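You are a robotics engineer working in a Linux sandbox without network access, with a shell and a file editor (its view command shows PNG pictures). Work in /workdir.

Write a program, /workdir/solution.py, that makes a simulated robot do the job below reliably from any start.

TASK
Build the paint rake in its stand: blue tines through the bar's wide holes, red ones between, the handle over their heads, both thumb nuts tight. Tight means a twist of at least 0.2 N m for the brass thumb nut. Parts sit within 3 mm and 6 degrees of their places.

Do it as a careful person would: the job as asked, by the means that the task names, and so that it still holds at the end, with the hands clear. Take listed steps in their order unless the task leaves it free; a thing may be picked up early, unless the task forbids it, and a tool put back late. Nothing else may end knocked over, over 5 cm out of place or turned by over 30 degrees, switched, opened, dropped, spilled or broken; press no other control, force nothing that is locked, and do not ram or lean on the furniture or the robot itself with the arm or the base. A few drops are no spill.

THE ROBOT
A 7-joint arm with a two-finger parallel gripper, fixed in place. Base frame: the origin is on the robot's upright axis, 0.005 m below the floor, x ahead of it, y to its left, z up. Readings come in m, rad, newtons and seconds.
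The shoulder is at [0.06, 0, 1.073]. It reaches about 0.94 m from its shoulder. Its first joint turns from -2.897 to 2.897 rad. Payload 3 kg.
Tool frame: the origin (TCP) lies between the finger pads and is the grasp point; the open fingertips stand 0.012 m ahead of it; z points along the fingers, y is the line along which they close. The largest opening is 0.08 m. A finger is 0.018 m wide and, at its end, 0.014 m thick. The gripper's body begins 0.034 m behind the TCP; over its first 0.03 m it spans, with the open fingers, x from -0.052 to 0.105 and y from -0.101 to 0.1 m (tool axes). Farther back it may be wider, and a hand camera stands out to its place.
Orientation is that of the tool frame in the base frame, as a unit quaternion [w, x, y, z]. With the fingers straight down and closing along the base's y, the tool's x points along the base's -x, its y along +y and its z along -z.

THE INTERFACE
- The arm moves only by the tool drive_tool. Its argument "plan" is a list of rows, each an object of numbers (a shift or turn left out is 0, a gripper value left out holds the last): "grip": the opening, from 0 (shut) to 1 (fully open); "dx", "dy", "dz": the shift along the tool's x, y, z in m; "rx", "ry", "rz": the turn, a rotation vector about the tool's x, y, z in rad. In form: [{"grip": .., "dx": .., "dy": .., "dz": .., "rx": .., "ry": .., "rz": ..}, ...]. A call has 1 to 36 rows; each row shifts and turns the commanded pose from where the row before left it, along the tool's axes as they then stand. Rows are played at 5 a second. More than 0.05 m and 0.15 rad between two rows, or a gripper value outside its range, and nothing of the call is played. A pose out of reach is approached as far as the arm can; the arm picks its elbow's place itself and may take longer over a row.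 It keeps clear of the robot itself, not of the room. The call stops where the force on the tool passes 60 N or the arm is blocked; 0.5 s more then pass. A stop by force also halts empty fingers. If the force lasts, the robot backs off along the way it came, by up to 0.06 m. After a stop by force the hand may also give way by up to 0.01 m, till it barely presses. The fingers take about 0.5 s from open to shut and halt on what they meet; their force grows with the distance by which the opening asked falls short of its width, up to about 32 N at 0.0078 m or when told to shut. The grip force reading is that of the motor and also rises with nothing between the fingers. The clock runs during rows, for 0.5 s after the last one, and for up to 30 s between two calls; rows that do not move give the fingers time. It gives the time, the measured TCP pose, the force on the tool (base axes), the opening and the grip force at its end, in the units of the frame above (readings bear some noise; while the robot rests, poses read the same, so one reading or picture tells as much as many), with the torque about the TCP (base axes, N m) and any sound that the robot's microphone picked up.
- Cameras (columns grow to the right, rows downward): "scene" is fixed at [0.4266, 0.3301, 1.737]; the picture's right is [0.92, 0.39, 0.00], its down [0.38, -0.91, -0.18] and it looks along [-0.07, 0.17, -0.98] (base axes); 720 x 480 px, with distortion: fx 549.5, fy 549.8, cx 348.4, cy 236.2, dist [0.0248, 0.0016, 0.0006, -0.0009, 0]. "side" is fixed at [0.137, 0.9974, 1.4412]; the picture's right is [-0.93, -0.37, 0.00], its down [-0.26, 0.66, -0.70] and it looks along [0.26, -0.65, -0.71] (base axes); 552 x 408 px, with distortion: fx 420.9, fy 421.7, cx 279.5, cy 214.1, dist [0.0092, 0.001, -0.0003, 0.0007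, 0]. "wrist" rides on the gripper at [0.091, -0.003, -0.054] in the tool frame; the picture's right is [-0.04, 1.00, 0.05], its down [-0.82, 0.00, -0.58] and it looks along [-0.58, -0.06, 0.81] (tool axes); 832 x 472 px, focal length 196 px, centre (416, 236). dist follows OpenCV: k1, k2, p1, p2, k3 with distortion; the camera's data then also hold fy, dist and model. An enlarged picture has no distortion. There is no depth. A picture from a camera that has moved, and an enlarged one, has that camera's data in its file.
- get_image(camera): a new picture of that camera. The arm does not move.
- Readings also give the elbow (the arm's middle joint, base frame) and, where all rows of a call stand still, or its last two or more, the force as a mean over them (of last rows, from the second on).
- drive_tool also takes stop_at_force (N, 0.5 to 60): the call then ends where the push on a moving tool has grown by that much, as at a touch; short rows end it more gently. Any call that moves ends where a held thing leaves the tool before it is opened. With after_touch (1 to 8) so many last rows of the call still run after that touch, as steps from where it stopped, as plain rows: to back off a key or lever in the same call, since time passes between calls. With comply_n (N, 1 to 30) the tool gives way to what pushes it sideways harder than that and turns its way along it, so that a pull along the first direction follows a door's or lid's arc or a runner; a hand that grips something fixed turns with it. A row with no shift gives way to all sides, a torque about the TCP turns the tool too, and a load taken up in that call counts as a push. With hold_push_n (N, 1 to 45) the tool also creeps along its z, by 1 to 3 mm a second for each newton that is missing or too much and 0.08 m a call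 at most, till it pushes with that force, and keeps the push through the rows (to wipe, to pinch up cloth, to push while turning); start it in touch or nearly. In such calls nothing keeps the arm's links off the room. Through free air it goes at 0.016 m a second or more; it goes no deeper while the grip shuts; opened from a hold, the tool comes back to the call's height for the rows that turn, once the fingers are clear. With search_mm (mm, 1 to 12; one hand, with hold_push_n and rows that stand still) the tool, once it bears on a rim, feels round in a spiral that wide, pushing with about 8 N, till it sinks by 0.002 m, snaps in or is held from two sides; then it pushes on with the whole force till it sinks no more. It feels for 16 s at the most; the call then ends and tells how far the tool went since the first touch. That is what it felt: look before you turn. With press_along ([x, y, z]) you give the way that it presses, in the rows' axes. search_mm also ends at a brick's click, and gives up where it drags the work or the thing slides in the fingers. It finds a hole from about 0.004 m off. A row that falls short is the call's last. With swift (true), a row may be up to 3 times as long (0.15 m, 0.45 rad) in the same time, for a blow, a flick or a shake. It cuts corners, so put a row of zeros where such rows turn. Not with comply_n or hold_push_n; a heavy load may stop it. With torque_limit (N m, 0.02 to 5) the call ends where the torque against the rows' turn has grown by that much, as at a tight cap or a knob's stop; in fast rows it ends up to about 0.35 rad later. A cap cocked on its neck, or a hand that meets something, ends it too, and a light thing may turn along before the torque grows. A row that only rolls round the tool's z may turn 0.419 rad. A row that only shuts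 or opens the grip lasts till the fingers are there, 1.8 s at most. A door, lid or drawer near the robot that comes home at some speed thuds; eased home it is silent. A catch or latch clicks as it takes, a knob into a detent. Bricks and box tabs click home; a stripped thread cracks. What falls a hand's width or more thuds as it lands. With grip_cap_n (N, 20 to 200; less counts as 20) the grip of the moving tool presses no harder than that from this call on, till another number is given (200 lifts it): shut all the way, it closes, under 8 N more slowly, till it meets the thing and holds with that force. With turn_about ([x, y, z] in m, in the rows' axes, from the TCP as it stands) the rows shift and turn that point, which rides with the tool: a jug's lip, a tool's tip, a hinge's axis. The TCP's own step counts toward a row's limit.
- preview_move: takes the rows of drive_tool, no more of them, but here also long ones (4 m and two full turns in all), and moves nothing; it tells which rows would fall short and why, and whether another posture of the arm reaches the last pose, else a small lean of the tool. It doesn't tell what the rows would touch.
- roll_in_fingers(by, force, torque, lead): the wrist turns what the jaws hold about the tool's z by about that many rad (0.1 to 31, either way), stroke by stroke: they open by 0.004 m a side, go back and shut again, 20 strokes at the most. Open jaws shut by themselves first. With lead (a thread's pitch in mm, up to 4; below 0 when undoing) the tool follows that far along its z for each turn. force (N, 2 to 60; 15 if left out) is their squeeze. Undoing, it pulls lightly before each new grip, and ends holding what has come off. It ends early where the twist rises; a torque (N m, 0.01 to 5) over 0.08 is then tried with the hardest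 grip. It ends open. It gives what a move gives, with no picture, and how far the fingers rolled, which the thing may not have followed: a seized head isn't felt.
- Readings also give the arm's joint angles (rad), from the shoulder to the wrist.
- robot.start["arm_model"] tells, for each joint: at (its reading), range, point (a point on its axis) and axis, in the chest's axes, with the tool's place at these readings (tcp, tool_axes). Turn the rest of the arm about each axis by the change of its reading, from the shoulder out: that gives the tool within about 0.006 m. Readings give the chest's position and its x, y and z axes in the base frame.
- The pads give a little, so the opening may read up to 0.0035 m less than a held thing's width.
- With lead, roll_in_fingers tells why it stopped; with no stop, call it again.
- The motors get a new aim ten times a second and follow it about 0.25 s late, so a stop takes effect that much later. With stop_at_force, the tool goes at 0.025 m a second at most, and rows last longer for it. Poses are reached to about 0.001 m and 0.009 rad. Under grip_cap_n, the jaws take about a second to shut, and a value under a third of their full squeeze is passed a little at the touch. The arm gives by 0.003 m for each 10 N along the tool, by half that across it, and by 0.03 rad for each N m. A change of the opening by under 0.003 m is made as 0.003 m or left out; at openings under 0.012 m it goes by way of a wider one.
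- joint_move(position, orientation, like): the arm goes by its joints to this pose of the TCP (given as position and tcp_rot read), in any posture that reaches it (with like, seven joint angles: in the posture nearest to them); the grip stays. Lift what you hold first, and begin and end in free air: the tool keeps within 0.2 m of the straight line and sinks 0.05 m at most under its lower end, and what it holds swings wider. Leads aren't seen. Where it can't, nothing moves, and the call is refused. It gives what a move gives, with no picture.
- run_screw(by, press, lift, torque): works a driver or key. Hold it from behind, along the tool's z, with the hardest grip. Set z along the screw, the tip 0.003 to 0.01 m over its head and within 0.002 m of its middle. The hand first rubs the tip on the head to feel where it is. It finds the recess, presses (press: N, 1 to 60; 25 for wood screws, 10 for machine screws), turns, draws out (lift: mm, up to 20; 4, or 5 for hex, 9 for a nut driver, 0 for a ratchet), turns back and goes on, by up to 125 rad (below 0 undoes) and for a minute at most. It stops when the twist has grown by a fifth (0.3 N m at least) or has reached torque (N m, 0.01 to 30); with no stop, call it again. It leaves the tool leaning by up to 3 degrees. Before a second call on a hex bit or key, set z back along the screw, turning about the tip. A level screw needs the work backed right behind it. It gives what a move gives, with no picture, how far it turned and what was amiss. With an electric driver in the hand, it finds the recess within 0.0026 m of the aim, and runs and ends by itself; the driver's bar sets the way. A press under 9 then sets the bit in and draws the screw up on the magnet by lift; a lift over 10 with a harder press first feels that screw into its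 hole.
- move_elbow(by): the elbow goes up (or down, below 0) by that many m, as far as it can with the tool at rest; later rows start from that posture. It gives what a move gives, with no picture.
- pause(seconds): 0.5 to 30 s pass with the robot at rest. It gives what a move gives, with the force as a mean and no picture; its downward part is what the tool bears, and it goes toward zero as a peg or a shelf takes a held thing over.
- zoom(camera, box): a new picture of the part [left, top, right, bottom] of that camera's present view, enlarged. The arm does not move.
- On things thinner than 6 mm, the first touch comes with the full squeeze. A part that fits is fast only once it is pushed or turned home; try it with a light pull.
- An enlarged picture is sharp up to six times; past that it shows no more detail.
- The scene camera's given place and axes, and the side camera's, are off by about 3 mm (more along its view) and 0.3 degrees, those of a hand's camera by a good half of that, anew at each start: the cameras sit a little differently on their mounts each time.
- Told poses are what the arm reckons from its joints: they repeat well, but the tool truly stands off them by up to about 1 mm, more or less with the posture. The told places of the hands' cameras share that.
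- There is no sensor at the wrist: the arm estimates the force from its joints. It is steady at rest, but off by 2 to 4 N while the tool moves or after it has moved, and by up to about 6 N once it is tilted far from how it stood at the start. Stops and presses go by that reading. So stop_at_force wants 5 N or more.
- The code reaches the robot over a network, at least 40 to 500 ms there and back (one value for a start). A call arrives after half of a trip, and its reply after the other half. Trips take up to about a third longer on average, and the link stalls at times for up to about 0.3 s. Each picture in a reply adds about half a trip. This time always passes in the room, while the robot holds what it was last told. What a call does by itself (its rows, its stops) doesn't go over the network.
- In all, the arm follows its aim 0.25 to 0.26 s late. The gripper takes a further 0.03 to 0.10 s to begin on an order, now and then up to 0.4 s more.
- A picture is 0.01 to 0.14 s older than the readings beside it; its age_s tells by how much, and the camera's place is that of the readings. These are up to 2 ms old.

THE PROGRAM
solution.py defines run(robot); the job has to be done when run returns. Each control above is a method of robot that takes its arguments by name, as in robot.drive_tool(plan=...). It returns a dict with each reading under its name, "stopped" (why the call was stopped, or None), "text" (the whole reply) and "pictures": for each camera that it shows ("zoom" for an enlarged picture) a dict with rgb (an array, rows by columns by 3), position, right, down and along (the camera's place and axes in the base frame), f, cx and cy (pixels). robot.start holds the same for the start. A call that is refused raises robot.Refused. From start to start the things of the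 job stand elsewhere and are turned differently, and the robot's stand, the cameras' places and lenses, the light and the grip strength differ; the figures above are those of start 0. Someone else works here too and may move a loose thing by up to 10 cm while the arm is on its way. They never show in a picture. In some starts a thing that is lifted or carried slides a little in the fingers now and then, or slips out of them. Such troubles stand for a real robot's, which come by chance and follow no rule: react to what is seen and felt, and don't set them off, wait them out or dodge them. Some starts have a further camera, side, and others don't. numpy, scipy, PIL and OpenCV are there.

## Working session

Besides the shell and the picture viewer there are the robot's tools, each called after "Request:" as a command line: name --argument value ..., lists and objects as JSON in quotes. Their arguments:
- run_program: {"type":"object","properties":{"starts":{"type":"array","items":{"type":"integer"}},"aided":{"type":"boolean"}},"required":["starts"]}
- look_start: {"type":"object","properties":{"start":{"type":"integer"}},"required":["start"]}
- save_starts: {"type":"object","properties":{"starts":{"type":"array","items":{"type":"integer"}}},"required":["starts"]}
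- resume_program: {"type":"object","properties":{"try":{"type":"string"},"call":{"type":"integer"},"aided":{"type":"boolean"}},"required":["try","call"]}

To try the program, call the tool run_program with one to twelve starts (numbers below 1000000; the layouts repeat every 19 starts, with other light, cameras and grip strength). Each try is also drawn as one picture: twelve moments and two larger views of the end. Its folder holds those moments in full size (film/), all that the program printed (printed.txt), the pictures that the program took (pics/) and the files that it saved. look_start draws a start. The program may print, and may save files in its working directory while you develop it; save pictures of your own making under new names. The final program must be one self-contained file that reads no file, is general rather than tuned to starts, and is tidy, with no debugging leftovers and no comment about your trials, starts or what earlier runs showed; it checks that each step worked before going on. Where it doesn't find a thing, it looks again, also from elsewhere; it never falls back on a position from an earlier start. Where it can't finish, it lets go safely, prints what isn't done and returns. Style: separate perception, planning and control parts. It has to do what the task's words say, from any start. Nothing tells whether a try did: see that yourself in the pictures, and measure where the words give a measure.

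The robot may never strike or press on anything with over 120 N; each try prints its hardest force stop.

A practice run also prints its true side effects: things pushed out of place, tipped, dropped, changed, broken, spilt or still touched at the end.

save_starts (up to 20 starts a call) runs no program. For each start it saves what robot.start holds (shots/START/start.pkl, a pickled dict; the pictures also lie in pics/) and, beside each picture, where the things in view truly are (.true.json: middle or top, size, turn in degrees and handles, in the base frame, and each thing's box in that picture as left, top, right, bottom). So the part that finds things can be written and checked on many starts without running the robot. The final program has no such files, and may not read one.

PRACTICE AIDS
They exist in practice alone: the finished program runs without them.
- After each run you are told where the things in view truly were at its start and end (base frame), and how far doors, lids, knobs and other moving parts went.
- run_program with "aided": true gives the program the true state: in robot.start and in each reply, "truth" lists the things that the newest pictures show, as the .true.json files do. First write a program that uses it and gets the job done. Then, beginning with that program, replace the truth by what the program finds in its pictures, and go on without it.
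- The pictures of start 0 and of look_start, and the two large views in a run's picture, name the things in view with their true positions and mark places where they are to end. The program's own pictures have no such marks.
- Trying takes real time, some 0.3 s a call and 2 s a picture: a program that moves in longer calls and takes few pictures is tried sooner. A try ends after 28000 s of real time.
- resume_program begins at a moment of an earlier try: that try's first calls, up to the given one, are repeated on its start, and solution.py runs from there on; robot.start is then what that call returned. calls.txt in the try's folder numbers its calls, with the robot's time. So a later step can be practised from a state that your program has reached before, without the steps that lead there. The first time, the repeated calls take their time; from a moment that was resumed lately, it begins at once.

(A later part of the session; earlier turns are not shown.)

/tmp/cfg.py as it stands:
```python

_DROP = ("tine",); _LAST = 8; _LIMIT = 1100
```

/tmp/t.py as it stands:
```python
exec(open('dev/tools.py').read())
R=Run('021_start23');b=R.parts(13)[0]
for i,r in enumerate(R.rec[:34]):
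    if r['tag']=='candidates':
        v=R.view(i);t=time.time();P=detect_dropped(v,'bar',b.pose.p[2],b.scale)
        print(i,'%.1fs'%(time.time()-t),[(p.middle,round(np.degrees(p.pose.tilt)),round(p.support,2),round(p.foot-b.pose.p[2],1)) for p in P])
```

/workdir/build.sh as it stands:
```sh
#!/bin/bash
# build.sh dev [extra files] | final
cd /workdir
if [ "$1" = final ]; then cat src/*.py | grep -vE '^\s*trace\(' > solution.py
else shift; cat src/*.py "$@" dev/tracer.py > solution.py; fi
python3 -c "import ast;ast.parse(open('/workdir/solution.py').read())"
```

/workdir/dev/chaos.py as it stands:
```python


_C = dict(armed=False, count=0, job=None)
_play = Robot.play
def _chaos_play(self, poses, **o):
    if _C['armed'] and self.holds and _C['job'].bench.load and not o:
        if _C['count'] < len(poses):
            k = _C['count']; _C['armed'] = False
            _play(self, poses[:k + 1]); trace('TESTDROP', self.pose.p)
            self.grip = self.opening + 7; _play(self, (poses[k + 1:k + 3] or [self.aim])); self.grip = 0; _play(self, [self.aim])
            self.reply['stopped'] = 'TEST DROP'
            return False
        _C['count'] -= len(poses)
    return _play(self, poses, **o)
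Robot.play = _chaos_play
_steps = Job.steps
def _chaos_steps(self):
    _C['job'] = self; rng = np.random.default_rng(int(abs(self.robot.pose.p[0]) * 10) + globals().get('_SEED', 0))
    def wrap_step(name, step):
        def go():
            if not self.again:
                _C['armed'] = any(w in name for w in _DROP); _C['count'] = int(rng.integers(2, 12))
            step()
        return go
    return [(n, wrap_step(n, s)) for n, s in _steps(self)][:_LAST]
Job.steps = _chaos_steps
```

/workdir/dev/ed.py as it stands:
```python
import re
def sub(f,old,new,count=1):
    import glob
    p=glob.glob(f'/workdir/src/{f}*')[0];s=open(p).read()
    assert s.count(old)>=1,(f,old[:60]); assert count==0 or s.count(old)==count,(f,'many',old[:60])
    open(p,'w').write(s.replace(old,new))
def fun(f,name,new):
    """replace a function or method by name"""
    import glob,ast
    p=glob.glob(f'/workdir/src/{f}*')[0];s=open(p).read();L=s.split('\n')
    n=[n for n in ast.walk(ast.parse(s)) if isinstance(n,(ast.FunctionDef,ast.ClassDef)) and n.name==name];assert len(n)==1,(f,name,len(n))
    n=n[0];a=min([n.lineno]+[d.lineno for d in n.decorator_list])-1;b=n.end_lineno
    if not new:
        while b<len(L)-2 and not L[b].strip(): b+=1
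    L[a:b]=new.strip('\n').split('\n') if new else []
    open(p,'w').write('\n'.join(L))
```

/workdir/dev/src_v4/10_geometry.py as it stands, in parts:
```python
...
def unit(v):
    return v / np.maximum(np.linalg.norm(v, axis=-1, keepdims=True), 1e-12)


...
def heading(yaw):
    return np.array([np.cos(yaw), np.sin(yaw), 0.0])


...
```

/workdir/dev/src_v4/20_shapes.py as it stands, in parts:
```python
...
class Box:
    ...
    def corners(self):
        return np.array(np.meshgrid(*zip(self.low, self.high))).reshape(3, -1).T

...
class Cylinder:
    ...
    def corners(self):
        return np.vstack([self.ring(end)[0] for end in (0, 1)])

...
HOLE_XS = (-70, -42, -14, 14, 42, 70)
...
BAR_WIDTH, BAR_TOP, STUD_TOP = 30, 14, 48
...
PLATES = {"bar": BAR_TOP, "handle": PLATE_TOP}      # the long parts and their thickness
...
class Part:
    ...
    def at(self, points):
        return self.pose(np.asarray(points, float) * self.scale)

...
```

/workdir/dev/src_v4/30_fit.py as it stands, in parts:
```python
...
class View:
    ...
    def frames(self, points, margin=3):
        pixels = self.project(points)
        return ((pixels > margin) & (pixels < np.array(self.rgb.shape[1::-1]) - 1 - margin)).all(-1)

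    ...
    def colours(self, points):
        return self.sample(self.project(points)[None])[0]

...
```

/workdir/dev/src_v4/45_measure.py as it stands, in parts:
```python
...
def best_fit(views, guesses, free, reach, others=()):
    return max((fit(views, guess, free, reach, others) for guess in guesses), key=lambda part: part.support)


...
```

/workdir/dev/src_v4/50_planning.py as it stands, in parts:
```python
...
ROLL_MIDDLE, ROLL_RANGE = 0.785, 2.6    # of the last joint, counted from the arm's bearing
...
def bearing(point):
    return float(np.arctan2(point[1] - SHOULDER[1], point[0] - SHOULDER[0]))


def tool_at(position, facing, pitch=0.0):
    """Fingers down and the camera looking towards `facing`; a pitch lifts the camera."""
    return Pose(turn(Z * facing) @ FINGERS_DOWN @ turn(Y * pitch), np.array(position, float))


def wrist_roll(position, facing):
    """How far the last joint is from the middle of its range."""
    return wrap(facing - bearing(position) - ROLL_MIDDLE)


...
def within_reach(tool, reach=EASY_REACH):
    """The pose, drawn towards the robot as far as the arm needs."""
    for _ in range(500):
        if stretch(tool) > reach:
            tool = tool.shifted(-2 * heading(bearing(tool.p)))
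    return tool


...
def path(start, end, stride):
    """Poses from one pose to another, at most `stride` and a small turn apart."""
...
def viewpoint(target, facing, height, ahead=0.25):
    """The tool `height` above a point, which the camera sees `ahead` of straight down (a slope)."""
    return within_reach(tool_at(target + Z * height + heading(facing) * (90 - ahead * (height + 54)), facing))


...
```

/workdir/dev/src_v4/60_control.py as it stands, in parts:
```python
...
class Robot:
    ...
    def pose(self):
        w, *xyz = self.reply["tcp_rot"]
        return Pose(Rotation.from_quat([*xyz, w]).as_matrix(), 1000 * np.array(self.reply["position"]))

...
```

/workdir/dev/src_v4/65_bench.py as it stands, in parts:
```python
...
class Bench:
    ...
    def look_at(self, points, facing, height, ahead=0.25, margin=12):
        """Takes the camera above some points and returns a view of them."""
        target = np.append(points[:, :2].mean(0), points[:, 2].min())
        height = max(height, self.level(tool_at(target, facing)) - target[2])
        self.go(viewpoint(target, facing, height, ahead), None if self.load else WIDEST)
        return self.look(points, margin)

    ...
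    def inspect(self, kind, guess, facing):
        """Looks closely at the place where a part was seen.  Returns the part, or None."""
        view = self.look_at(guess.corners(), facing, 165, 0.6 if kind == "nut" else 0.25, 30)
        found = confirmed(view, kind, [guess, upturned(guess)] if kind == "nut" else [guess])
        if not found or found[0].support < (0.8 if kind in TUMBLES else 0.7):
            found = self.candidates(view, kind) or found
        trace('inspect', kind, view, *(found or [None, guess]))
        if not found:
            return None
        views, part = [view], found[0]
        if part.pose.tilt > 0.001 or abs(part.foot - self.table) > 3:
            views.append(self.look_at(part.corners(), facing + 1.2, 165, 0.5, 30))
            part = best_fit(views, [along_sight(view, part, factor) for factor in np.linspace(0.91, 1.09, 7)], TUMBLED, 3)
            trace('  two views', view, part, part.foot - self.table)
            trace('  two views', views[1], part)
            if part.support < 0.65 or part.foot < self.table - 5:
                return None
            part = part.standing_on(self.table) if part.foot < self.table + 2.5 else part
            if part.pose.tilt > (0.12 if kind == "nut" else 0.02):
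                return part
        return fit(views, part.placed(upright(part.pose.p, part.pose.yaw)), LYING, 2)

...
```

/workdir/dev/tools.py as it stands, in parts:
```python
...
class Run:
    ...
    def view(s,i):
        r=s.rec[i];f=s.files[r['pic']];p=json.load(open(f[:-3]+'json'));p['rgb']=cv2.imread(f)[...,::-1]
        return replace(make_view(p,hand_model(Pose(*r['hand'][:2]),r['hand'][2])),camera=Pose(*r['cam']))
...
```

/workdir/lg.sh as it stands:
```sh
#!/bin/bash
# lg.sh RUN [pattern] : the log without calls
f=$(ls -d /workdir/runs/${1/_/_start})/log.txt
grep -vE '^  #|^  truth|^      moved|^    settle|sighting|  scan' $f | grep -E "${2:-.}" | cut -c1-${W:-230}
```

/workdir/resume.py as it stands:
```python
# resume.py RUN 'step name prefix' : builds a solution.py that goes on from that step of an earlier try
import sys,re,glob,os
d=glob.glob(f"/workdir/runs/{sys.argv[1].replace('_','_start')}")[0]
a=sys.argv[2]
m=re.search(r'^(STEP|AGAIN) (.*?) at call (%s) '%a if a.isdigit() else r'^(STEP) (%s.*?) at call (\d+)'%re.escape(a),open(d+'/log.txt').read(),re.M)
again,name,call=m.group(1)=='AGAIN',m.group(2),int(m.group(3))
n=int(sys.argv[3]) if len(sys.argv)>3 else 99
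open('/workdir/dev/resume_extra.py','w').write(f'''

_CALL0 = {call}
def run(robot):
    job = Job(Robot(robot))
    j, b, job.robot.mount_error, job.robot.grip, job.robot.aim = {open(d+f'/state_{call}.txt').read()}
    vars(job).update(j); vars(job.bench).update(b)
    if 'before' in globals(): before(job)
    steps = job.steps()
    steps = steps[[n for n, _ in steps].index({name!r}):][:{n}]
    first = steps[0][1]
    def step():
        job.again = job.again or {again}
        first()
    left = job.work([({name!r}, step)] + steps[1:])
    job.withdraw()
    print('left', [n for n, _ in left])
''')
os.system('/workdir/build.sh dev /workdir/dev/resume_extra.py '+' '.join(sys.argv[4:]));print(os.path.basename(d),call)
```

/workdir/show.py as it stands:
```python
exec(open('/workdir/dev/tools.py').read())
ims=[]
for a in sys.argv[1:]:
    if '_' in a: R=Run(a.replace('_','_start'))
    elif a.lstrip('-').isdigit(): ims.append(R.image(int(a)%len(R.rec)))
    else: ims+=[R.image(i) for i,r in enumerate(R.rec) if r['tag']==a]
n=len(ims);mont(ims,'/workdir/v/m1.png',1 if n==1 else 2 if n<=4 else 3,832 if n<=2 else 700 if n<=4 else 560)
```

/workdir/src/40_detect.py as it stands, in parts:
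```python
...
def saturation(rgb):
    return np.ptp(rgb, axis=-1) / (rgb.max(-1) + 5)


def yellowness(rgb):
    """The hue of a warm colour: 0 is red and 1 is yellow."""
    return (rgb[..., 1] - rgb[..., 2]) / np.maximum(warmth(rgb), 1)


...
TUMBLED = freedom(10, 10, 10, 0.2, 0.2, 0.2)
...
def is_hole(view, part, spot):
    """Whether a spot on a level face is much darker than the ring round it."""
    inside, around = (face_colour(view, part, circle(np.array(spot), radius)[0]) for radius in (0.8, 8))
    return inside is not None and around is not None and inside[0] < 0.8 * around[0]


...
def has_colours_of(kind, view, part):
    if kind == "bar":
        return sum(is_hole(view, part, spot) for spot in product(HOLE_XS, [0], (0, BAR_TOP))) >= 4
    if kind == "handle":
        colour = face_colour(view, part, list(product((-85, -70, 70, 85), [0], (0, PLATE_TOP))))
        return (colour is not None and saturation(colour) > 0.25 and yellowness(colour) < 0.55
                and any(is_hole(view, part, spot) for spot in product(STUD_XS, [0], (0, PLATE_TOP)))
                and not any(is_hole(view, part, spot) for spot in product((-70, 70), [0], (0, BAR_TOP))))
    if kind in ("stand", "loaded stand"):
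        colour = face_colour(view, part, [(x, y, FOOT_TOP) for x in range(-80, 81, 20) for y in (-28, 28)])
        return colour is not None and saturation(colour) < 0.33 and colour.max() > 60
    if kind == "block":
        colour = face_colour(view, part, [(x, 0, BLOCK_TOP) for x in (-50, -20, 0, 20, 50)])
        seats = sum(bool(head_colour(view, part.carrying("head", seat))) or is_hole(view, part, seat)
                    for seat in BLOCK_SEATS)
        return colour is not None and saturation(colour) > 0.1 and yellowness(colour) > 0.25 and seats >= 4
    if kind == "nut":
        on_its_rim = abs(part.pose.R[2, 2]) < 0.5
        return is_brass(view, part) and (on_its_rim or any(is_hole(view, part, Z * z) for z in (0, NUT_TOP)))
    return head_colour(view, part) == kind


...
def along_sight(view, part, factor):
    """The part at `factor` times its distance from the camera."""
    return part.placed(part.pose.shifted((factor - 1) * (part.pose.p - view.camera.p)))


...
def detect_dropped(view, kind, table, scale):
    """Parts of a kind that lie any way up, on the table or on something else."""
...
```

```bash
cd /workdir && python3 - <<'E'
import sys;sys.path.insert(0,'dev')
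from ed import *
sub('40','''    if kind == "bar":
        return sum(is_hole(view, part, spot) for spot in product(HOLE_XS, [0], (0, BAR_TOP))) >= 4
''','''    if kind == "bar" and abs(part.pose.R[:, 2] @ unit(part.middle - view.camera.p)) > 0.3:
        return sum(is_hole(view, part, spot) for spot in product(HOLE_XS, [0], (0, BAR_TOP))) >= 4
    if kind == "bar":
        colour = np.median(view.colours(part.at([(x, 0, BAR_TOP / 2) for x in HOLE_XS])), 0)
        return (part.support > 0.8 and view.frames(part.corners()).all()
                and saturation(colour) > 0.1 and yellowness(colour) > 0.45)
''')
E
python3 /tmp/t.py; python3 resume.py 021_23 37 1
```

```text
15 0.5s []
17 1.6s [(array([277.85, 514.06, 759.21]), 99, np.float64(0.92), np.float64(-4.9))]
18 1.2s [(array([280.91, 517.54, 758.67]), 110, np.float64(0.96), np.float64(-0.0))]
19 0.8s [(array([280.9 , 517.54, 759.21]), 110, np.float64(0.92), np.float64(0.2))]
20 1.1s [(array([280.72, 517.65, 759.03]), 110, np.float64(0.95), np.float64(0.3))]
21 0.6s []
22 0.7s []
23 0.6s []
24 0.6s [(array([280.91, 513.53, 763.77]), 94, np.float64(0.95), np.float64(-5.9)), (array([282.03, 531.94, 781.71]), 86, np.float64(0.88), np.float64(-8.7))]
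25 0.4s []
26 1.1s [(array([281.35, 514.16, 752.97]), 95, np.float64(0.96), np.float64(-7.0)), (array([276.51, 514.37, 776.75]), 94, np.float64(0.95), np.float64(-15.3))]
27 1.5s [(array([277.01, 515.  , 763.45]), 103, np.float64(0.89), np.float64(-8.7)), (array([284.04, 527.7 , 773.62]), 77, np.float64(0.83), np.float64(12.9))]
28 0.5s []
29 1.3s []
30 1.9s [(array([280.9, 513.6, 763.2]), 94, np.float64(0.96), np.float64(-5.7)), (array([274.78, 535.12, 787.99]), 86, np.float64(0.9), np.float64(-18.4))]
31 0.4s []
32 1.3s [(array([281.22, 514.17, 753.9 ]), 95, np.float64(0.96), np.float64(-6.2)), (array([276.37, 514.35, 777.53]), 94, np.float64(0.95), np.float64(-14.0))]
33 0.7s []
021_start23 37
```

```bash
cd /workdir && python3 - <<'E'
import sys;sys.path.insert(0,'dev')
from ed import *
sub('50','''    return within_reach(tool_at(target + Z * height + heading(facing)''','''    facing = bearing(target) + ROLL_MIDDLE + np.clip(wrist_roll(target, facing), -ROLL_RANGE, ROLL_RANGE)
    return within_reach(tool_at(target + Z * height + heading(facing)''')
sub('65','''            views.append(self.look_at(part.corners(), facing + 1.2, 165, 0.5, 30))
            part = best_fit(views, [along_sight(view, part, factor) for factor in np.linspace(0.91, 1.09, 7)], TUMBLED, 3)
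''','''            views.append(self.look_at(part.corners(), facing + (2.6 if kind in PLATES else 1.2), 165, 0.5, 30))
            guesses = [along_sight(view, part, factor) for factor in np.linspace(0.91, 1.09, 7)]
            if kind in PLATES:
                guesses += detect_dropped(views[1], kind, self.table, self.scale)
            part = best_fit(views, guesses, TUMBLED, 3)
''')
E
python3 resume.py 021_23 37 1
```

```text
021_start23 37
```

Request:
resume_program --try "021_start23" --call 37 --aided true

```text
start 23: the program ran to its end; ended at 172 s after 49 calls; force stops 0; side effects: none; picture: runs/022_start23/film.png
truly, at the start (base frame, m): grey rake stand middle [0.381, 0.692, 0.774], turned -32.0 degrees; rake bar middle [0.303, 0.554, 0.767], turned -31.0 degrees; broad blue tine middle [0.145, 0.715, 0.776], turned 72.0 degrees; fine red tine middle [0.117, 0.741, 0.776], turned 106.0 degrees; fine red tine middle [0.174, 0.69, 0.776], turned 47.0 degrees; fine red tine middle [0.174, 0.747, 0.776], turned -151.0 degrees; fine red tine middle [0.202, 0.721, 0.776], turned -151.0 degrees; broad blue tine middle [0.145, 0.772, 0.776], turned 82.0 degrees; rake handle middle [0.574, 0.404, 0.763], turned -37.0 degrees; brass thumb nut middle [0.543, 0.609, 0.75], turned -33.0 degrees; brass thumb nut middle [0.62, 0.516, 0.75], turned -53.0 degrees
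truly, at the end (base frame, m): grey rake stand middle [0.381, 0.692, 0.774], turned -32.0 degrees; rake bar middle [0.381, 0.692, 0.821], turned -32.0 degrees; broad blue tine middle [0.145, 0.715, 0.776], turned 72.0 degrees; fine red tine middle [0.117, 0.741, 0.776], turned 106.0 degrees; fine red tine middle [0.174, 0.69, 0.776], turned 47.0 degrees; fine red tine middle [0.174, 0.747, 0.776], turned -151.0 degrees; fine red tine middle [0.202, 0.721, 0.776], turned -151.0 degrees; broad blue tine middle [0.145, 0.772, 0.776], turned 82.0 degrees; rake handle middle [0.574, 0.404, 0.763], turned -37.0 degrees; brass thumb nut middle [0.543, 0.609, 0.75], turned -33.0 degrees; brass thumb nut middle [0.62, 0.516, 0.75], turned -53.0 degrees; rubber dabber middle [0.434, 0.887, 0.785], turned 5.0 degrees; white-tipped stir stick middle [0.617, 0.726, 0.804], turned 172.0 degrees; teaspoon middle [0.316, 0.869, 0.753], turned 9.0 degrees; fork middle [0.332, 0.905, 0.755], turned 5.0 degrees; white paint cup middle [0.633, 0.724, 0.786], turned -28.0 degrees
left []
```

```bash
cd /workdir && ./lg.sh 022_23; grep -E "^  truth" runs/022_start23/log.txt | grep -o "('rake bar[^)]*)[^)]*)"
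```

```text
STEP the bar in the stand at call 39 real 25 cpu 0
  candidates stand [pic 1 rec 0] <stand [381.1  692.04 742.74] yaw 147.78 tilt 0.0 sup 0.68>
inspect stand [pic 2 rec 1] <stand [380.79 691.8  742.74] yaw 147.78 tilt 0.0 sup 0.71>
  candidates bar [pic 3 rec 2]
inspect bar [pic 3 rec 3] None <bar [313.81 572.96 742.74] yaw 139.14 tilt 0.0 sup 0.00>
  candidates bar [pic 4 rec 4] <bar [280.83 530.23 760.62] yaw 152.94 tilt 99.1 sup 0.82>
  candidates bar [pic 5 rec 5] <bar [283.3  531.82 761.12] yaw 153.36 tilt 109.9 sup 0.84>
inspect bar [pic 5 rec 6] <bar [283.3  531.82 761.12] yaw 153.36 tilt 109.9 sup 0.84>
  two views [pic 5 rec 7] <bar [283.74 531.57 761.15] yaw 153.42 tilt 109.9 sup 0.94> -0.10
  two views [pic 6 rec 8] <bar [283.74 531.57 761.15] yaw 153.42 tilt 109.9 sup 0.94>
      option <[278.15 520.47 775.25] [-156.27   36.87   -6.65]> 27.86 stretch 432.32 room 100.00 cost 92.00
  last look [pic 7 rec 9] <bar [283.04 531.98 762.44] yaw 153.16 tilt 109.9 sup 0.79> [-0.7   0.4   1.19]
      option <[303.26 554.94 773.76] [146.82 -19.33  -5.56]> 25.20 stretch 644.70 room 15.49 cost 3.01
  candidates bar [pic 8 rec 10] <bar [302.37 548.37 742.74] yaw 165.22 tilt 0.0 sup 0.99>
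inspect bar [pic 8 rec 11] <bar [302.37 548.37 742.74] yaw 165.22 tilt 0.0 sup 0.99>
      option <[302.37 548.35 756.33] [178.51 -23.14   0.  ]> 44.78 stretch 523.15 room 48.54 cost 3.78
  last look [pic 9 rec 12] <bar [302.24 548.16 742.59] yaw 165.23 tilt 0.0 sup 0.95> [-0.12 -0.19 -0.25]
  in hand [pic 10 rec 13] <bar [380.58 692.3  821.08] yaw 147.68 tilt 0.1 sup 1.00> [ 0.86  0.   13.21] [ 0.78 -0.27 12.96] [-0.02  0.08  0.05]
  down [0.15 0.45 0.18] True
  in hand [pic 11 rec 14] <bar [380.89 692.34 797.06] yaw 147.75 tilt 0.1 sup 1.00> [ 0.78 -0.27 12.96] [ 0.73 -0.25 12.99] [-0.09 -0.02  0.05]
  track stand [pic 12 rec 15] <stand [380.93 691.84 742.67] yaw 147.79 tilt 0.0 sup 0.74>
  track bar [pic 12 rec 16] <bar [381.03 691.77 797.15] yaw 147.77 tilt 0.0 sup 0.98> [-0.32  0.37  0.04]
bar seated <bar [381.06 691.83 797.14] yaw 147.76 tilt 0.2 sup 0.98> -0.06
END real 62.07 pics 13
('rake bar', (0.273, 0.511, 0.753), -27.0, 110)
('rake bar', (0.274, 0.512, 0.753), -27.0, 108)
('rake bar', (0.298, 0.531, 0.895), -16.0, 57)
('rake bar', (0.297, 0.531, 0.781), -16.0, 57)
('rake bar', (0.297, 0.532, 0.768), -15.0, 57)
('rake bar', (0.302, 0.548, 0.767), -15.0, 0)
('rake bar', (0.381, 0.692, 0.891), -32.0, 0)
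('rake bar', (0.38, 0.692, 0.846), -32.0, 0)
('rake bar', (0.38, 0.692, 0.845), -32.0, 0)
('rake bar', (0.38, 0.691, 0.832), -32.0, 0)
('rake bar', (0.381, 0.691, 0.833), -32.0, 0)
('rake bar', (0.38, 0.692, 0.833), -32.0, 0)
('rake bar', (0.381, 0.692, 0.833), -32.0, 0)
('rake bar', (0.381, 0.692, 0.821), -32.0, 0)
```

View /workdir/runs/022_start23/film.png

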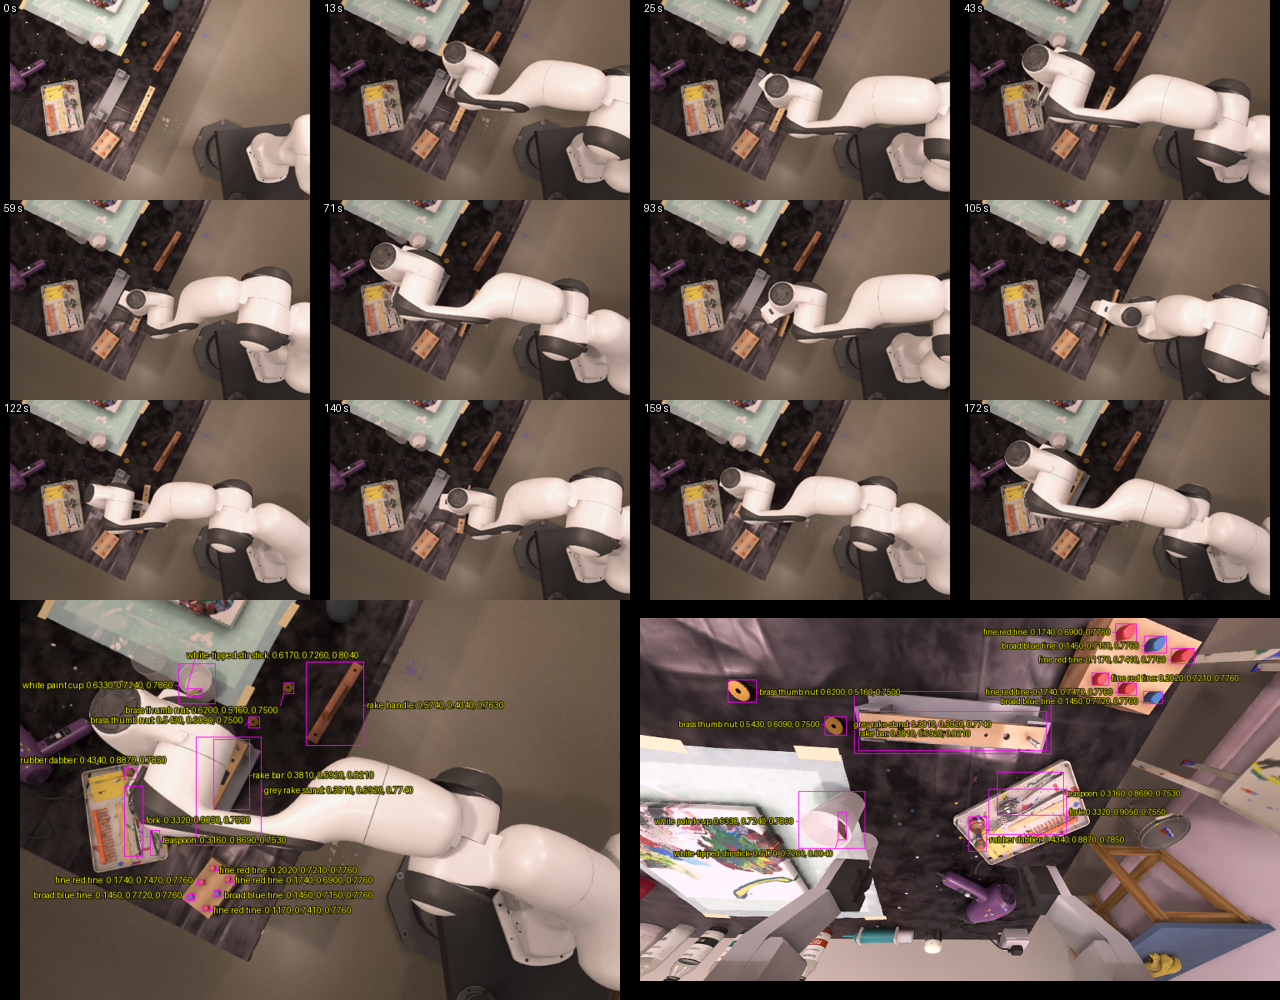

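```bash
cd /workdir && printf '\n_DROP = ("the bar",); _LAST = 2; _LIMIT = 700\n' > /tmp/cfg.py; sed -i 's/rng.integers(2, 12)/rng.integers(*globals().get("_ROWS", (2, 12)))/' dev/chaos.py; printf '_ROWS = (1, 6)\n' >> /tmp/cfg.py; ./build.sh dev /tmp/cfg.py dev/chaos.py
```

```text
(no output)
```

Request:
run_program --starts '[24,25,26,27,28,29]' --aided true

```text
start 24: the program ran to its end; ended at 178 s after 93 calls; force stops 0; side effects: none; picture: runs/023_start24/film.png
truly, at the start (base frame, m): grey rake stand middle [0.48, 0.446, 0.887], turned -40.0 degrees; rake bar middle [0.311, 0.455, 0.878], turned -36.0 degrees; broad blue tine middle [0.31, 0.618, 0.889], turned -84.0 degrees; fine red tine middle [0.277, 0.639, 0.889], turned -28.0 degrees; fine red tine middle [0.343, 0.597, 0.889], turned -67.0 degrees; fine red tine middle [0.333, 0.654, 0.889], turned 125.0 degrees; fine red tine middle [0.366, 0.633, 0.889], turned -167.0 degrees; broad blue tine middle [0.3, 0.675, 0.889], turned 71.0 degrees; rake handle middle [0.541, 0.295, 0.874], turned -37.0 degrees; brass thumb nut middle [0.678, 0.351, 0.86], turned -25.0 degrees; brass thumb nut middle [0.619, 0.328, 0.86], turned 3.0 degrees; tine block middle [0.322, 0.636, 0.879], turned -33.0 degrees
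truly, at the end (base frame, m): grey rake stand middle [0.48, 0.446, 0.887], turned -40.0 degrees; rake bar middle [0.391, 0.442, 0.878], turned -39.0 degrees; broad blue tine middle [0.31, 0.618, 0.889], turned -84.0 degrees; fine red tine middle [0.277, 0.639, 0.889], turned -28.0 degrees; fine red tine middle [0.343, 0.597, 0.889], turned -67.0 degrees; fine red tine middle [0.333, 0.654, 0.889], turned 125.0 degrees; fine red tine middle [0.366, 0.633, 0.889], turned -167.0 degrees; broad blue tine middle [0.3, 0.675, 0.889], turned 71.0 degrees; rake handle middle [0.54, 0.292, 0.874], turned -35.0 degrees; brass thumb nut middle [0.678, 0.351, 0.86], turned -25.0 degrees; brass thumb nut middle [0.619, 0.328, 0.86], turned 3.0 degrees; white-tipped stir stick middle [0.666, 0.547, 0.919], turned 112.0 degrees; rubber dabber middle [0.515, 0.654, 0.902], turned -65.0 degrees; white paint cup middle [0.672, 0.53, 0.899], turned -88.0 degrees; tine block middle [0.322, 0.636, 0.879], turned -33.0 degrees; plastic paint spreader middle [0.591, 0.696, 0.861], turned -63.0 degrees
the bar in the stand: a move was cut short (TEST DROP)
the bar in the stand: something is in the fingers' way
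the bar in the stand: something is in the fingers' way
the bar in the stand: something is in the fingers' way
the bar in the stand: the part could not be grasped where it lay and has been drawn aside
the bar in the stand: something is in the fingers' way
Not done: the bar in the stand

start 25: the program ran to its end; ended at 148 s after 87 calls; force stops 0; side effects: none; picture: runs/023_start25/film.png
truly, at the start (base frame, m): grey rake stand middle [0.484, 0.583, 0.853], turned -35.0 degrees; rake bar middle [0.393, 0.496, 0.844], turned -48.0 degrees; broad blue tine middle [0.247, 0.664, 0.855], turned 100.0 degrees; fine red tine middle [0.225, 0.699, 0.855], turned -11.0 degrees; fine red tine middle [0.269, 0.63, 0.855], turned 125.0 degrees; fine red tine middle [0.285, 0.688, 0.855], turned -31.0 degrees; fine red tine middle [0.307, 0.654, 0.855], turned 56.0 degrees; broad blue tine middle [0.263, 0.723, 0.855], turned 122.0 degrees; rake handle middle [0.632, 0.295, 0.839], turned -46.0 degrees; brass thumb nut middle [0.671, 0.483, 0.825], turned -155.0 degrees; brass thumb nut middle [0.595, 0.409, 0.825], turned 134.0 degrees
truly, at the end (base frame, m): grey rake stand middle [0.484, 0.583, 0.853], turned -35.0 degrees; rake bar middle [0.485, 0.583, 0.905], turned -35.0 degrees; broad blue tine middle [0.247, 0.664, 0.855], turned 100.0 degrees; fine red tine middle [0.225, 0.699, 0.855], turned -11.0 degrees; fine red tine middle [0.269, 0.63, 0.855], turned 125.0 degrees; fine red tine middle [0.285, 0.688, 0.855], turned -31.0 degrees; fine red tine middle [0.307, 0.654, 0.855], turned 56.0 degrees; broad blue tine middle [0.263, 0.723, 0.855], turned 122.0 degrees; rake handle middle [0.632, 0.295, 0.839], turned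 -46.0 degrees; brass thumb nut middle [0.671, 0.483, 0.825], turned -155.0 degrees; brass thumb nut middle [0.595, 0.409, 0.825], turned 134.0 degrees; rubber dabber middle [0.568, 0.748, 0.862], turned -21.0 degrees; white-tipped stir stick middle [0.701, 0.645, 0.884], turned 125.0 degrees; teaspoon middle [0.459, 0.781, 0.829], turned -17.0 degrees; white paint cup middle [0.711, 0.63, 0.864], turned -75.0 degrees; fork middle [0.489, 0.809, 0.832], turned -21.0 degrees
the bar in the stand: a move was cut short (TEST DROP)
the bar in the stand: something is in the fingers' way
the bar in the stand: the part could not be grasped where it lay and has been drawn aside
The rake is built and both nuts are tight.

start 26: the program ran to its end; ended at 172 s after 87 calls; force stops 0; side effects: none; picture: runs/023_start26/film.png
truly, at the start (base frame, m): grey rake stand middle [0.483, 0.457, 0.83], turned -41.0 degrees; rake bar middle [0.44, 0.333, 0.822], turned -50.0 degrees; broad blue tine middle [0.292, 0.595, 0.832], turned -162.0 degrees; fine red tine middle [0.272, 0.632, 0.832], turned -160.0 degrees; fine red tine middle [0.312, 0.558, 0.832], turned -96.0 degrees; fine red tine middle [0.332, 0.617, 0.832], turned 64.0 degrees; fine red tine middle [0.352, 0.58, 0.832], turned 41.0 degrees; broad blue tine middle [0.312, 0.654, 0.832], turned -64.0 degrees; rake handle middle [0.668, 0.153, 0.818], turned -45.0 degrees; brass thumb nut middle [0.688, 0.382, 0.804], turned -98.0 degrees; brass thumb nut middle [0.669, 0.26, 0.804], turned -107.0 degrees; tine block middle [0.312, 0.606, 0.823], turned -62.0 degrees
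truly, at the end (base frame, m): grey rake stand middle [0.483, 0.457, 0.83], turned -41.0 degrees; rake bar middle [0.483, 0.458, 0.88], turned -41.0 degrees; broad blue tine middle [0.292, 0.595, 0.832], turned -162.0 degrees; fine red tine middle [0.272, 0.632, 0.832], turned -160.0 degrees; fine red tine middle [0.312, 0.558, 0.832], turned -96.0 degrees; fine red tine middle [0.332, 0.617, 0.832], turned 64.0 degrees; fine red tine middle [0.352, 0.58, 0.832], turned 41.0 degrees; broad blue tine middle [0.312, 0.654, 0.832], turned -64.0 degrees; rake handle middle [0.668, 0.153, 0.818], turned -45.0 degrees; brass thumb nut middle [0.688, 0.382, 0.804], turned -98.0 degrees; brass thumb nut middle [0.669, 0.26, 0.804], turned -107.0 degrees; rubber dabber middle [0.543, 0.603, 0.84], turned -55.0 degrees; tine block middle [0.312, 0.606, 0.823], turned -62.0 degrees; teaspoon middle [0.459, 0.708, 0.808], turned -51.0 degrees; plastic paint spreader middle [0.616, 0.663, 0.805], turned -53.0 degrees; fork middle [0.504, 0.714, 0.811], turned -55.0 degrees
the bar in the stand: a move was cut short (TEST DROP)
The rake is built and both nuts are tight.

start 27: the program ran to its end; ended at 187 s after 85 calls; force stops 0; side effects: none; picture: runs/023_start27/film.png
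truly, at the start (base frame, m): grey rake stand middle [0.427, 0.474, 0.916], turned -41.0 degrees; rake bar middle [0.322, 0.437, 0.906], turned -38.0 degrees; broad blue tine middle [0.217, 0.642, 0.918], turned -174.0 degrees; fine red tine middle [0.186, 0.673, 0.918], turned -135.0 degrees; fine red tine middle [0.247, 0.611, 0.918], turned -47.0 degrees; fine red tine middle [0.251, 0.676, 0.918], turned 35.0 degrees; fine red tine middle [0.282, 0.645, 0.918], turned -119.0 degrees; broad blue tine middle [0.22, 0.707, 0.918], turned 135.0 degrees; rake handle middle [0.581, 0.17, 0.901], turned -41.0 degrees; brass thumb nut middle [0.603, 0.422, 0.886], turned -22.0 degrees; brass thumb nut middle [0.62, 0.286, 0.886], turned -39.0 degrees
truly, at the end (base frame, m): grey rake stand middle [0.427, 0.474, 0.916], turned -41.0 degrees; rake bar middle [0.427, 0.474, 0.972], turned -41.0 degrees; broad blue tine middle [0.217, 0.642, 0.918], turned -174.0 degrees; fine red tine middle [0.186, 0.673, 0.918], turned -135.0 degrees; fine red tine middle [0.247, 0.611, 0.918], turned -47.0 degrees; fine red tine middle [0.251, 0.676, 0.918], turned 35.0 degrees; fine red tine middle [0.282, 0.645, 0.918], turned -119.0 degrees; broad blue tine middle [0.22, 0.707, 0.918], turned 135.0 degrees; rake handle middle [0.581, 0.17, 0.901], turned -41.0 degrees; brass thumb nut middle [0.603, 0.422, 0.886], turned -22.0 degrees; brass thumb nut middle [0.62, 0.286, 0.886], turned -39.0 degrees; white-tipped stir stick middle [0.619, 0.6, 0.946], turned 143.0 degrees; rubber dabber middle [0.441, 0.684, 0.928], turned -37.0 degrees; white paint cup middle [0.634, 0.589, 0.926], turned -57.0 degrees; tine block middle [0.234, 0.659, 0.907], turned -45.0 degrees; teaspoon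 middle [0.333, 0.755, 0.89], turned -33.0 degrees
the bar in the stand: a move was cut short (TEST DROP)
The rake is built and both nuts are tight.

start 28: the program ran to its end; ended at 109 s after 62 calls; force stops 0; side effects: none; picture: runs/023_start28/film.png
truly, at the start (base frame, m): grey rake stand middle [0.376, 0.548, 0.789], turned 129.0 degrees; rake bar middle [0.214, 0.505, 0.781], turned -30.0 degrees; broad blue tine middle [0.139, 0.71, 0.791], turned -39.0 degrees; fine red tine middle [0.113, 0.745, 0.791], turned 41.0 degrees; fine red tine middle [0.165, 0.674, 0.791], turned -84.0 degrees; fine red tine middle [0.178, 0.738, 0.791], turned 155.0 degrees; fine red tine middle [0.204, 0.703, 0.791], turned -61.0 degrees; broad blue tine middle [0.152, 0.774, 0.791], turned 83.0 degrees; rake handle middle [0.591, 0.282, 0.777], turned -21.0 degrees; brass thumb nut middle [0.567, 0.419, 0.764], turned 64.0 degrees; brass thumb nut middle [0.624, 0.385, 0.764], turned 12.0 degrees; tine block middle [0.159, 0.724, 0.782], turned -54.0 degrees; rubber dabber middle [0.378, 0.761, 0.798], turned -41.0 degrees; teaspoon middle [0.27, 0.844, 0.767], turned -37.0 degrees; fork middle [0.311, 0.859, 0.769], turned -41.0 degrees
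truly, at the end (base frame, m): grey rake stand middle [0.376, 0.548, 0.789], turned 129.0 degrees; rake bar middle [0.376, 0.548, 0.836], turned -51.0 degrees; broad blue tine middle [0.139, 0.71, 0.791], turned -39.0 degrees; fine red tine middle [0.113, 0.745, 0.791], turned 41.0 degrees; fine red tine middle [0.165, 0.674, 0.791], turned -84.0 degrees; fine red tine middle [0.178, 0.738, 0.791], turned 155.0 degrees; fine red tine middle [0.204, 0.703, 0.791], turned -61.0 degrees; broad blue tine middle [0.152, 0.774, 0.791], turned 83.0 degrees; rake handle middle [0.591, 0.282, 0.777], turned -21.0 degrees; brass thumb nut middle [0.567, 0.419, 0.764], turned 64.0 degrees; brass thumb nut middle [0.624, 0.385, 0.764], turned 12.0 degrees; white-tipped stir stick middle [0.55, 0.65, 0.83], turned 146.0 degrees; white paint cup middle [0.566, 0.639, 0.809], turned -54.0 degrees; rubber dabber middle [0.378, 0.761, 0.798], turned -41.0 degrees; plastic paint spreader middle [0.43, 0.832, 0.764], turned -39.0 degrees; tine block middle [0.159, 0.724, 0.782], turned -54.0 degrees
the bar in the stand: a move was cut short (TEST DROP)
The rake is built and both nuts are tight.

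start 29: the program ran to its end; ended at 106 s after 66 calls; force stops 0; side effects: none; picture: runs/023_start29/film.png
truly, at the start (base frame, m): grey rake stand middle [0.417, 0.479, 0.913], turned -38.0 degrees; rake bar middle [0.374, 0.354, 0.904], turned -30.0 degrees; broad blue tine middle [0.146, 0.556, 0.915], turned -172.0 degrees; fine red tine middle [0.102, 0.556, 0.915], turned 48.0 degrees; fine red tine middle [0.19, 0.556, 0.915], turned -104.0 degrees; fine red tine middle [0.146, 0.604, 0.915], turned 140.0 degrees; fine red tine middle [0.19, 0.604, 0.915], turned 114.0 degrees; broad blue tine middle [0.102, 0.604, 0.915], turned 4.0 degrees; rake handle middle [0.639, 0.229, 0.9], turned -31.0 degrees; brass thumb nut middle [0.577, 0.402, 0.886], turned -42.0 degrees; brass thumb nut middle [0.651, 0.385, 0.886], turned 38.0 degrees; tine block middle [0.146, 0.58, 0.905], turned 0.0 degrees
truly, at the end (base frame, m): grey rake stand middle [0.417, 0.479, 0.913], turned -38.0 degrees; rake bar middle [0.416, 0.48, 0.964], turned -38.0 degrees; broad blue tine middle [0.146, 0.556, 0.915], turned -172.0 degrees; fine red tine middle [0.102, 0.556, 0.915], turned 48.0 degrees; fine red tine middle [0.19, 0.556, 0.915], turned -104.0 degrees; fine red tine middle [0.146, 0.604, 0.915], turned 140.0 degrees; fine red tine middle [0.19, 0.604, 0.915], turned 114.0 degrees; broad blue tine middle [0.102, 0.604, 0.915], turned 4.0 degrees; rake handle middle [0.639, 0.229, 0.9], turned -31.0 degrees; brass thumb nut middle [0.577, 0.402, 0.886], turned -42.0 degrees; brass thumb nut middle [0.651, 0.385, 0.886], turned 38.0 degrees; rubber dabber middle [0.408, 0.68, 0.926], turned -46.0 degrees; white-tipped stir stick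 middle [0.671, 0.518, 0.947], turned -147.0 degrees; white paint cup middle [0.687, 0.528, 0.927], turned 13.0 degrees; plastic paint spreader middle [0.472, 0.752, 0.887], turned -44.0 degrees; fork middle [0.345, 0.792, 0.893], turned -46.0 degrees
the bar in the stand: a move was cut short (TEST DROP)
The rake is built and both nuts are tight.
```

```bash
cd /workdir && W=200 ./lg.sh 023_24 'TESTDROP|TROUBLE|option|last look|two views' ; echo; W=200 ./lg.sh 023_25 'TESTDROP|TROUBLE|option|last look|two views'; for s in 26 27; do echo; W=200 ./lg.sh 023_$s 'TESTDROP|last look'; done; python3 show.py 023_24 "last look" 023_25 "last look"
```

```text
      option <[287.55 472.52 865.88] [170.99 -56.23   0.  ]> 45.18 stretch 436.45 room 18.99 cost 9.13
  last look [pic 16 rec 17] <bar [311.77 454.44 852.24] yaw 143.61 tilt 0.0 sup 0.96> [ 0.08 -0.27 -0.1 ]
TESTDROP [355.5 469.4 949.3]
TROUBLE the bar in the stand a move was cut short (TEST DROP)
      option <[397.91 448.37 866.12] [169.52 -60.53   0.  ]> 45.18 stretch 473.44 room 4.71 cost 12.56
  last look [pic 19 rec 22] <bar [389.96 454.73 852.09] yaw 140.72 tilt 0.0 sup 0.98> [-0.21  0.03 -0.5 ]
TROUBLE the bar in the stand something is in the fingers' way
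      option <[417.19 432.56 865.88] [169.53 -60.5    0.  ]> 45.18 stretch 472.98 room 5.88 cost 16.97
  last look [pic 22 rec 26] <bar [390.22 454.73 852.09] yaw 140.72 tilt 0.0 sup 0.96> [ 0.12  0.01 -0.25]
TROUBLE the bar in the stand something is in the fingers' way
      option <[397.93 448.54 865.88] [ 60.52 169.52   0.  ]> 45.18 stretch 473.59 room 4.47 cost 19.42
  last look [pic 25 rec 30] <bar [390.05 454.58 852.01] yaw 140.74 tilt 0.0 sup 0.97> [-0.14 -0.3  -0.33]
TROUBLE the bar in the stand something is in the fingers' way
      option <[436.32 416.72 866.09] [169.52 -60.52   0.  ]> 45.18 stretch 473.49 room 6.39 cost 21.72
      option <[372.03 494.89 916.33] [  37.42 -176.07   -0.  ]> 80 stretch 499.58 room 22.83 cost 0.00
TROUBLE the bar in the stand the part could not be grasped where it lay and has been drawn aside
      option <[433.62 407.44 866.12] [169.75 -59.86   0.  ]> 45.18 stretch 464.81 room -2.28 cost 213.42
  last look [pic 30 rec 38] <bar [390.79 441.69 852.17] yaw 141.18 tilt 0.0 sup 0.98> [ 0.01 -0.26 -0.41]
TROUBLE the bar in the stand something is in the fingers' way

      option <[393.12 495.69 831.5 ] [164.44 -73.22   0.  ]> 46.77 stretch 510.39 room 38.68 cost 2.16
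  last look [pic 16 rec 17] <bar [393.04 495.57 818.03] yaw 131.97 tilt 0.0 sup 0.98> [-0.08 -0.12  0.08]
TESTDROP [439.6 540.2 916.3]
TROUBLE the bar in the stand a move was cut short (TEST DROP)
      option <[393.45 571.78 831.53] [171.36 -55.11   0.  ]> 46.77 stretch 574.94 room -2.36 cost 215.98
  last look [pic 19 rec 22] <bar [438.07 539.86 818.11] yaw 144.36 tilt 0.0 sup 0.99> [-0.07  0.15  0.13]
TROUBLE the bar in the stand something is in the fingers' way
      option <[413.65 557.56 831.27] [171.36 -55.11   0.  ]> 46.77 stretch 573.31 room -2.63 cost 219.19
      option <[438.06 496.05 882.78] [  0. 180.   0.]> 80 stretch 535.96 room 45.12 cost 0.00
TROUBLE the bar in the stand the part could not be grasped where it lay and has been drawn aside
      option <[405.96 508.68 831.46] [171.5  -54.66   0.  ]> 46.77 stretch 528.31 room 28.59 cost 3.06
  last look [pic 24 rec 30] <bar [406.1  508.96 817.99] yaw 144.61 tilt 0.0 sup 0.97> [0.15 0.28 0.08]

  last look [pic 16 rec 17] <bar [439.58 332.61 796.99] yaw 130.44 tilt 0.0 sup 0.98> [-0.06 -0.2   0.26]
TESTDROP [464.1 433.4 893.2]
  last look [pic 23 rec 28] <bar [388.39 358.25 819.85] yaw 168.02 tilt 110.2 sup 0.67> [ 1.31 -0.21  2.71]
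  last look [pic 25 rec 31] <bar [385.65 362.61 797.1 ] yaw 132.03 tilt 0.0 sup 0.97> [ 0.1  -0.19  0.14]

  last look [pic 16 rec 17] <bar [322.92 437.45 877.43] yaw 142.18 tilt 0.0 sup 0.99> [0.11 0.43 0.01]
TESTDROP [393.1 461.6 981.8]
  last look [pic 22 rec 27] <bar [376.72 432.12 893.95] yaw 132.61 tilt 90.0 sup 0.85> [0.15 0.22 0.04]
  last look [pic 24 rec 30] <bar [322.85 438.71 877.51] yaw 134.77 tilt 0.0 sup 0.99> [0.05 0.07 0.06]
```

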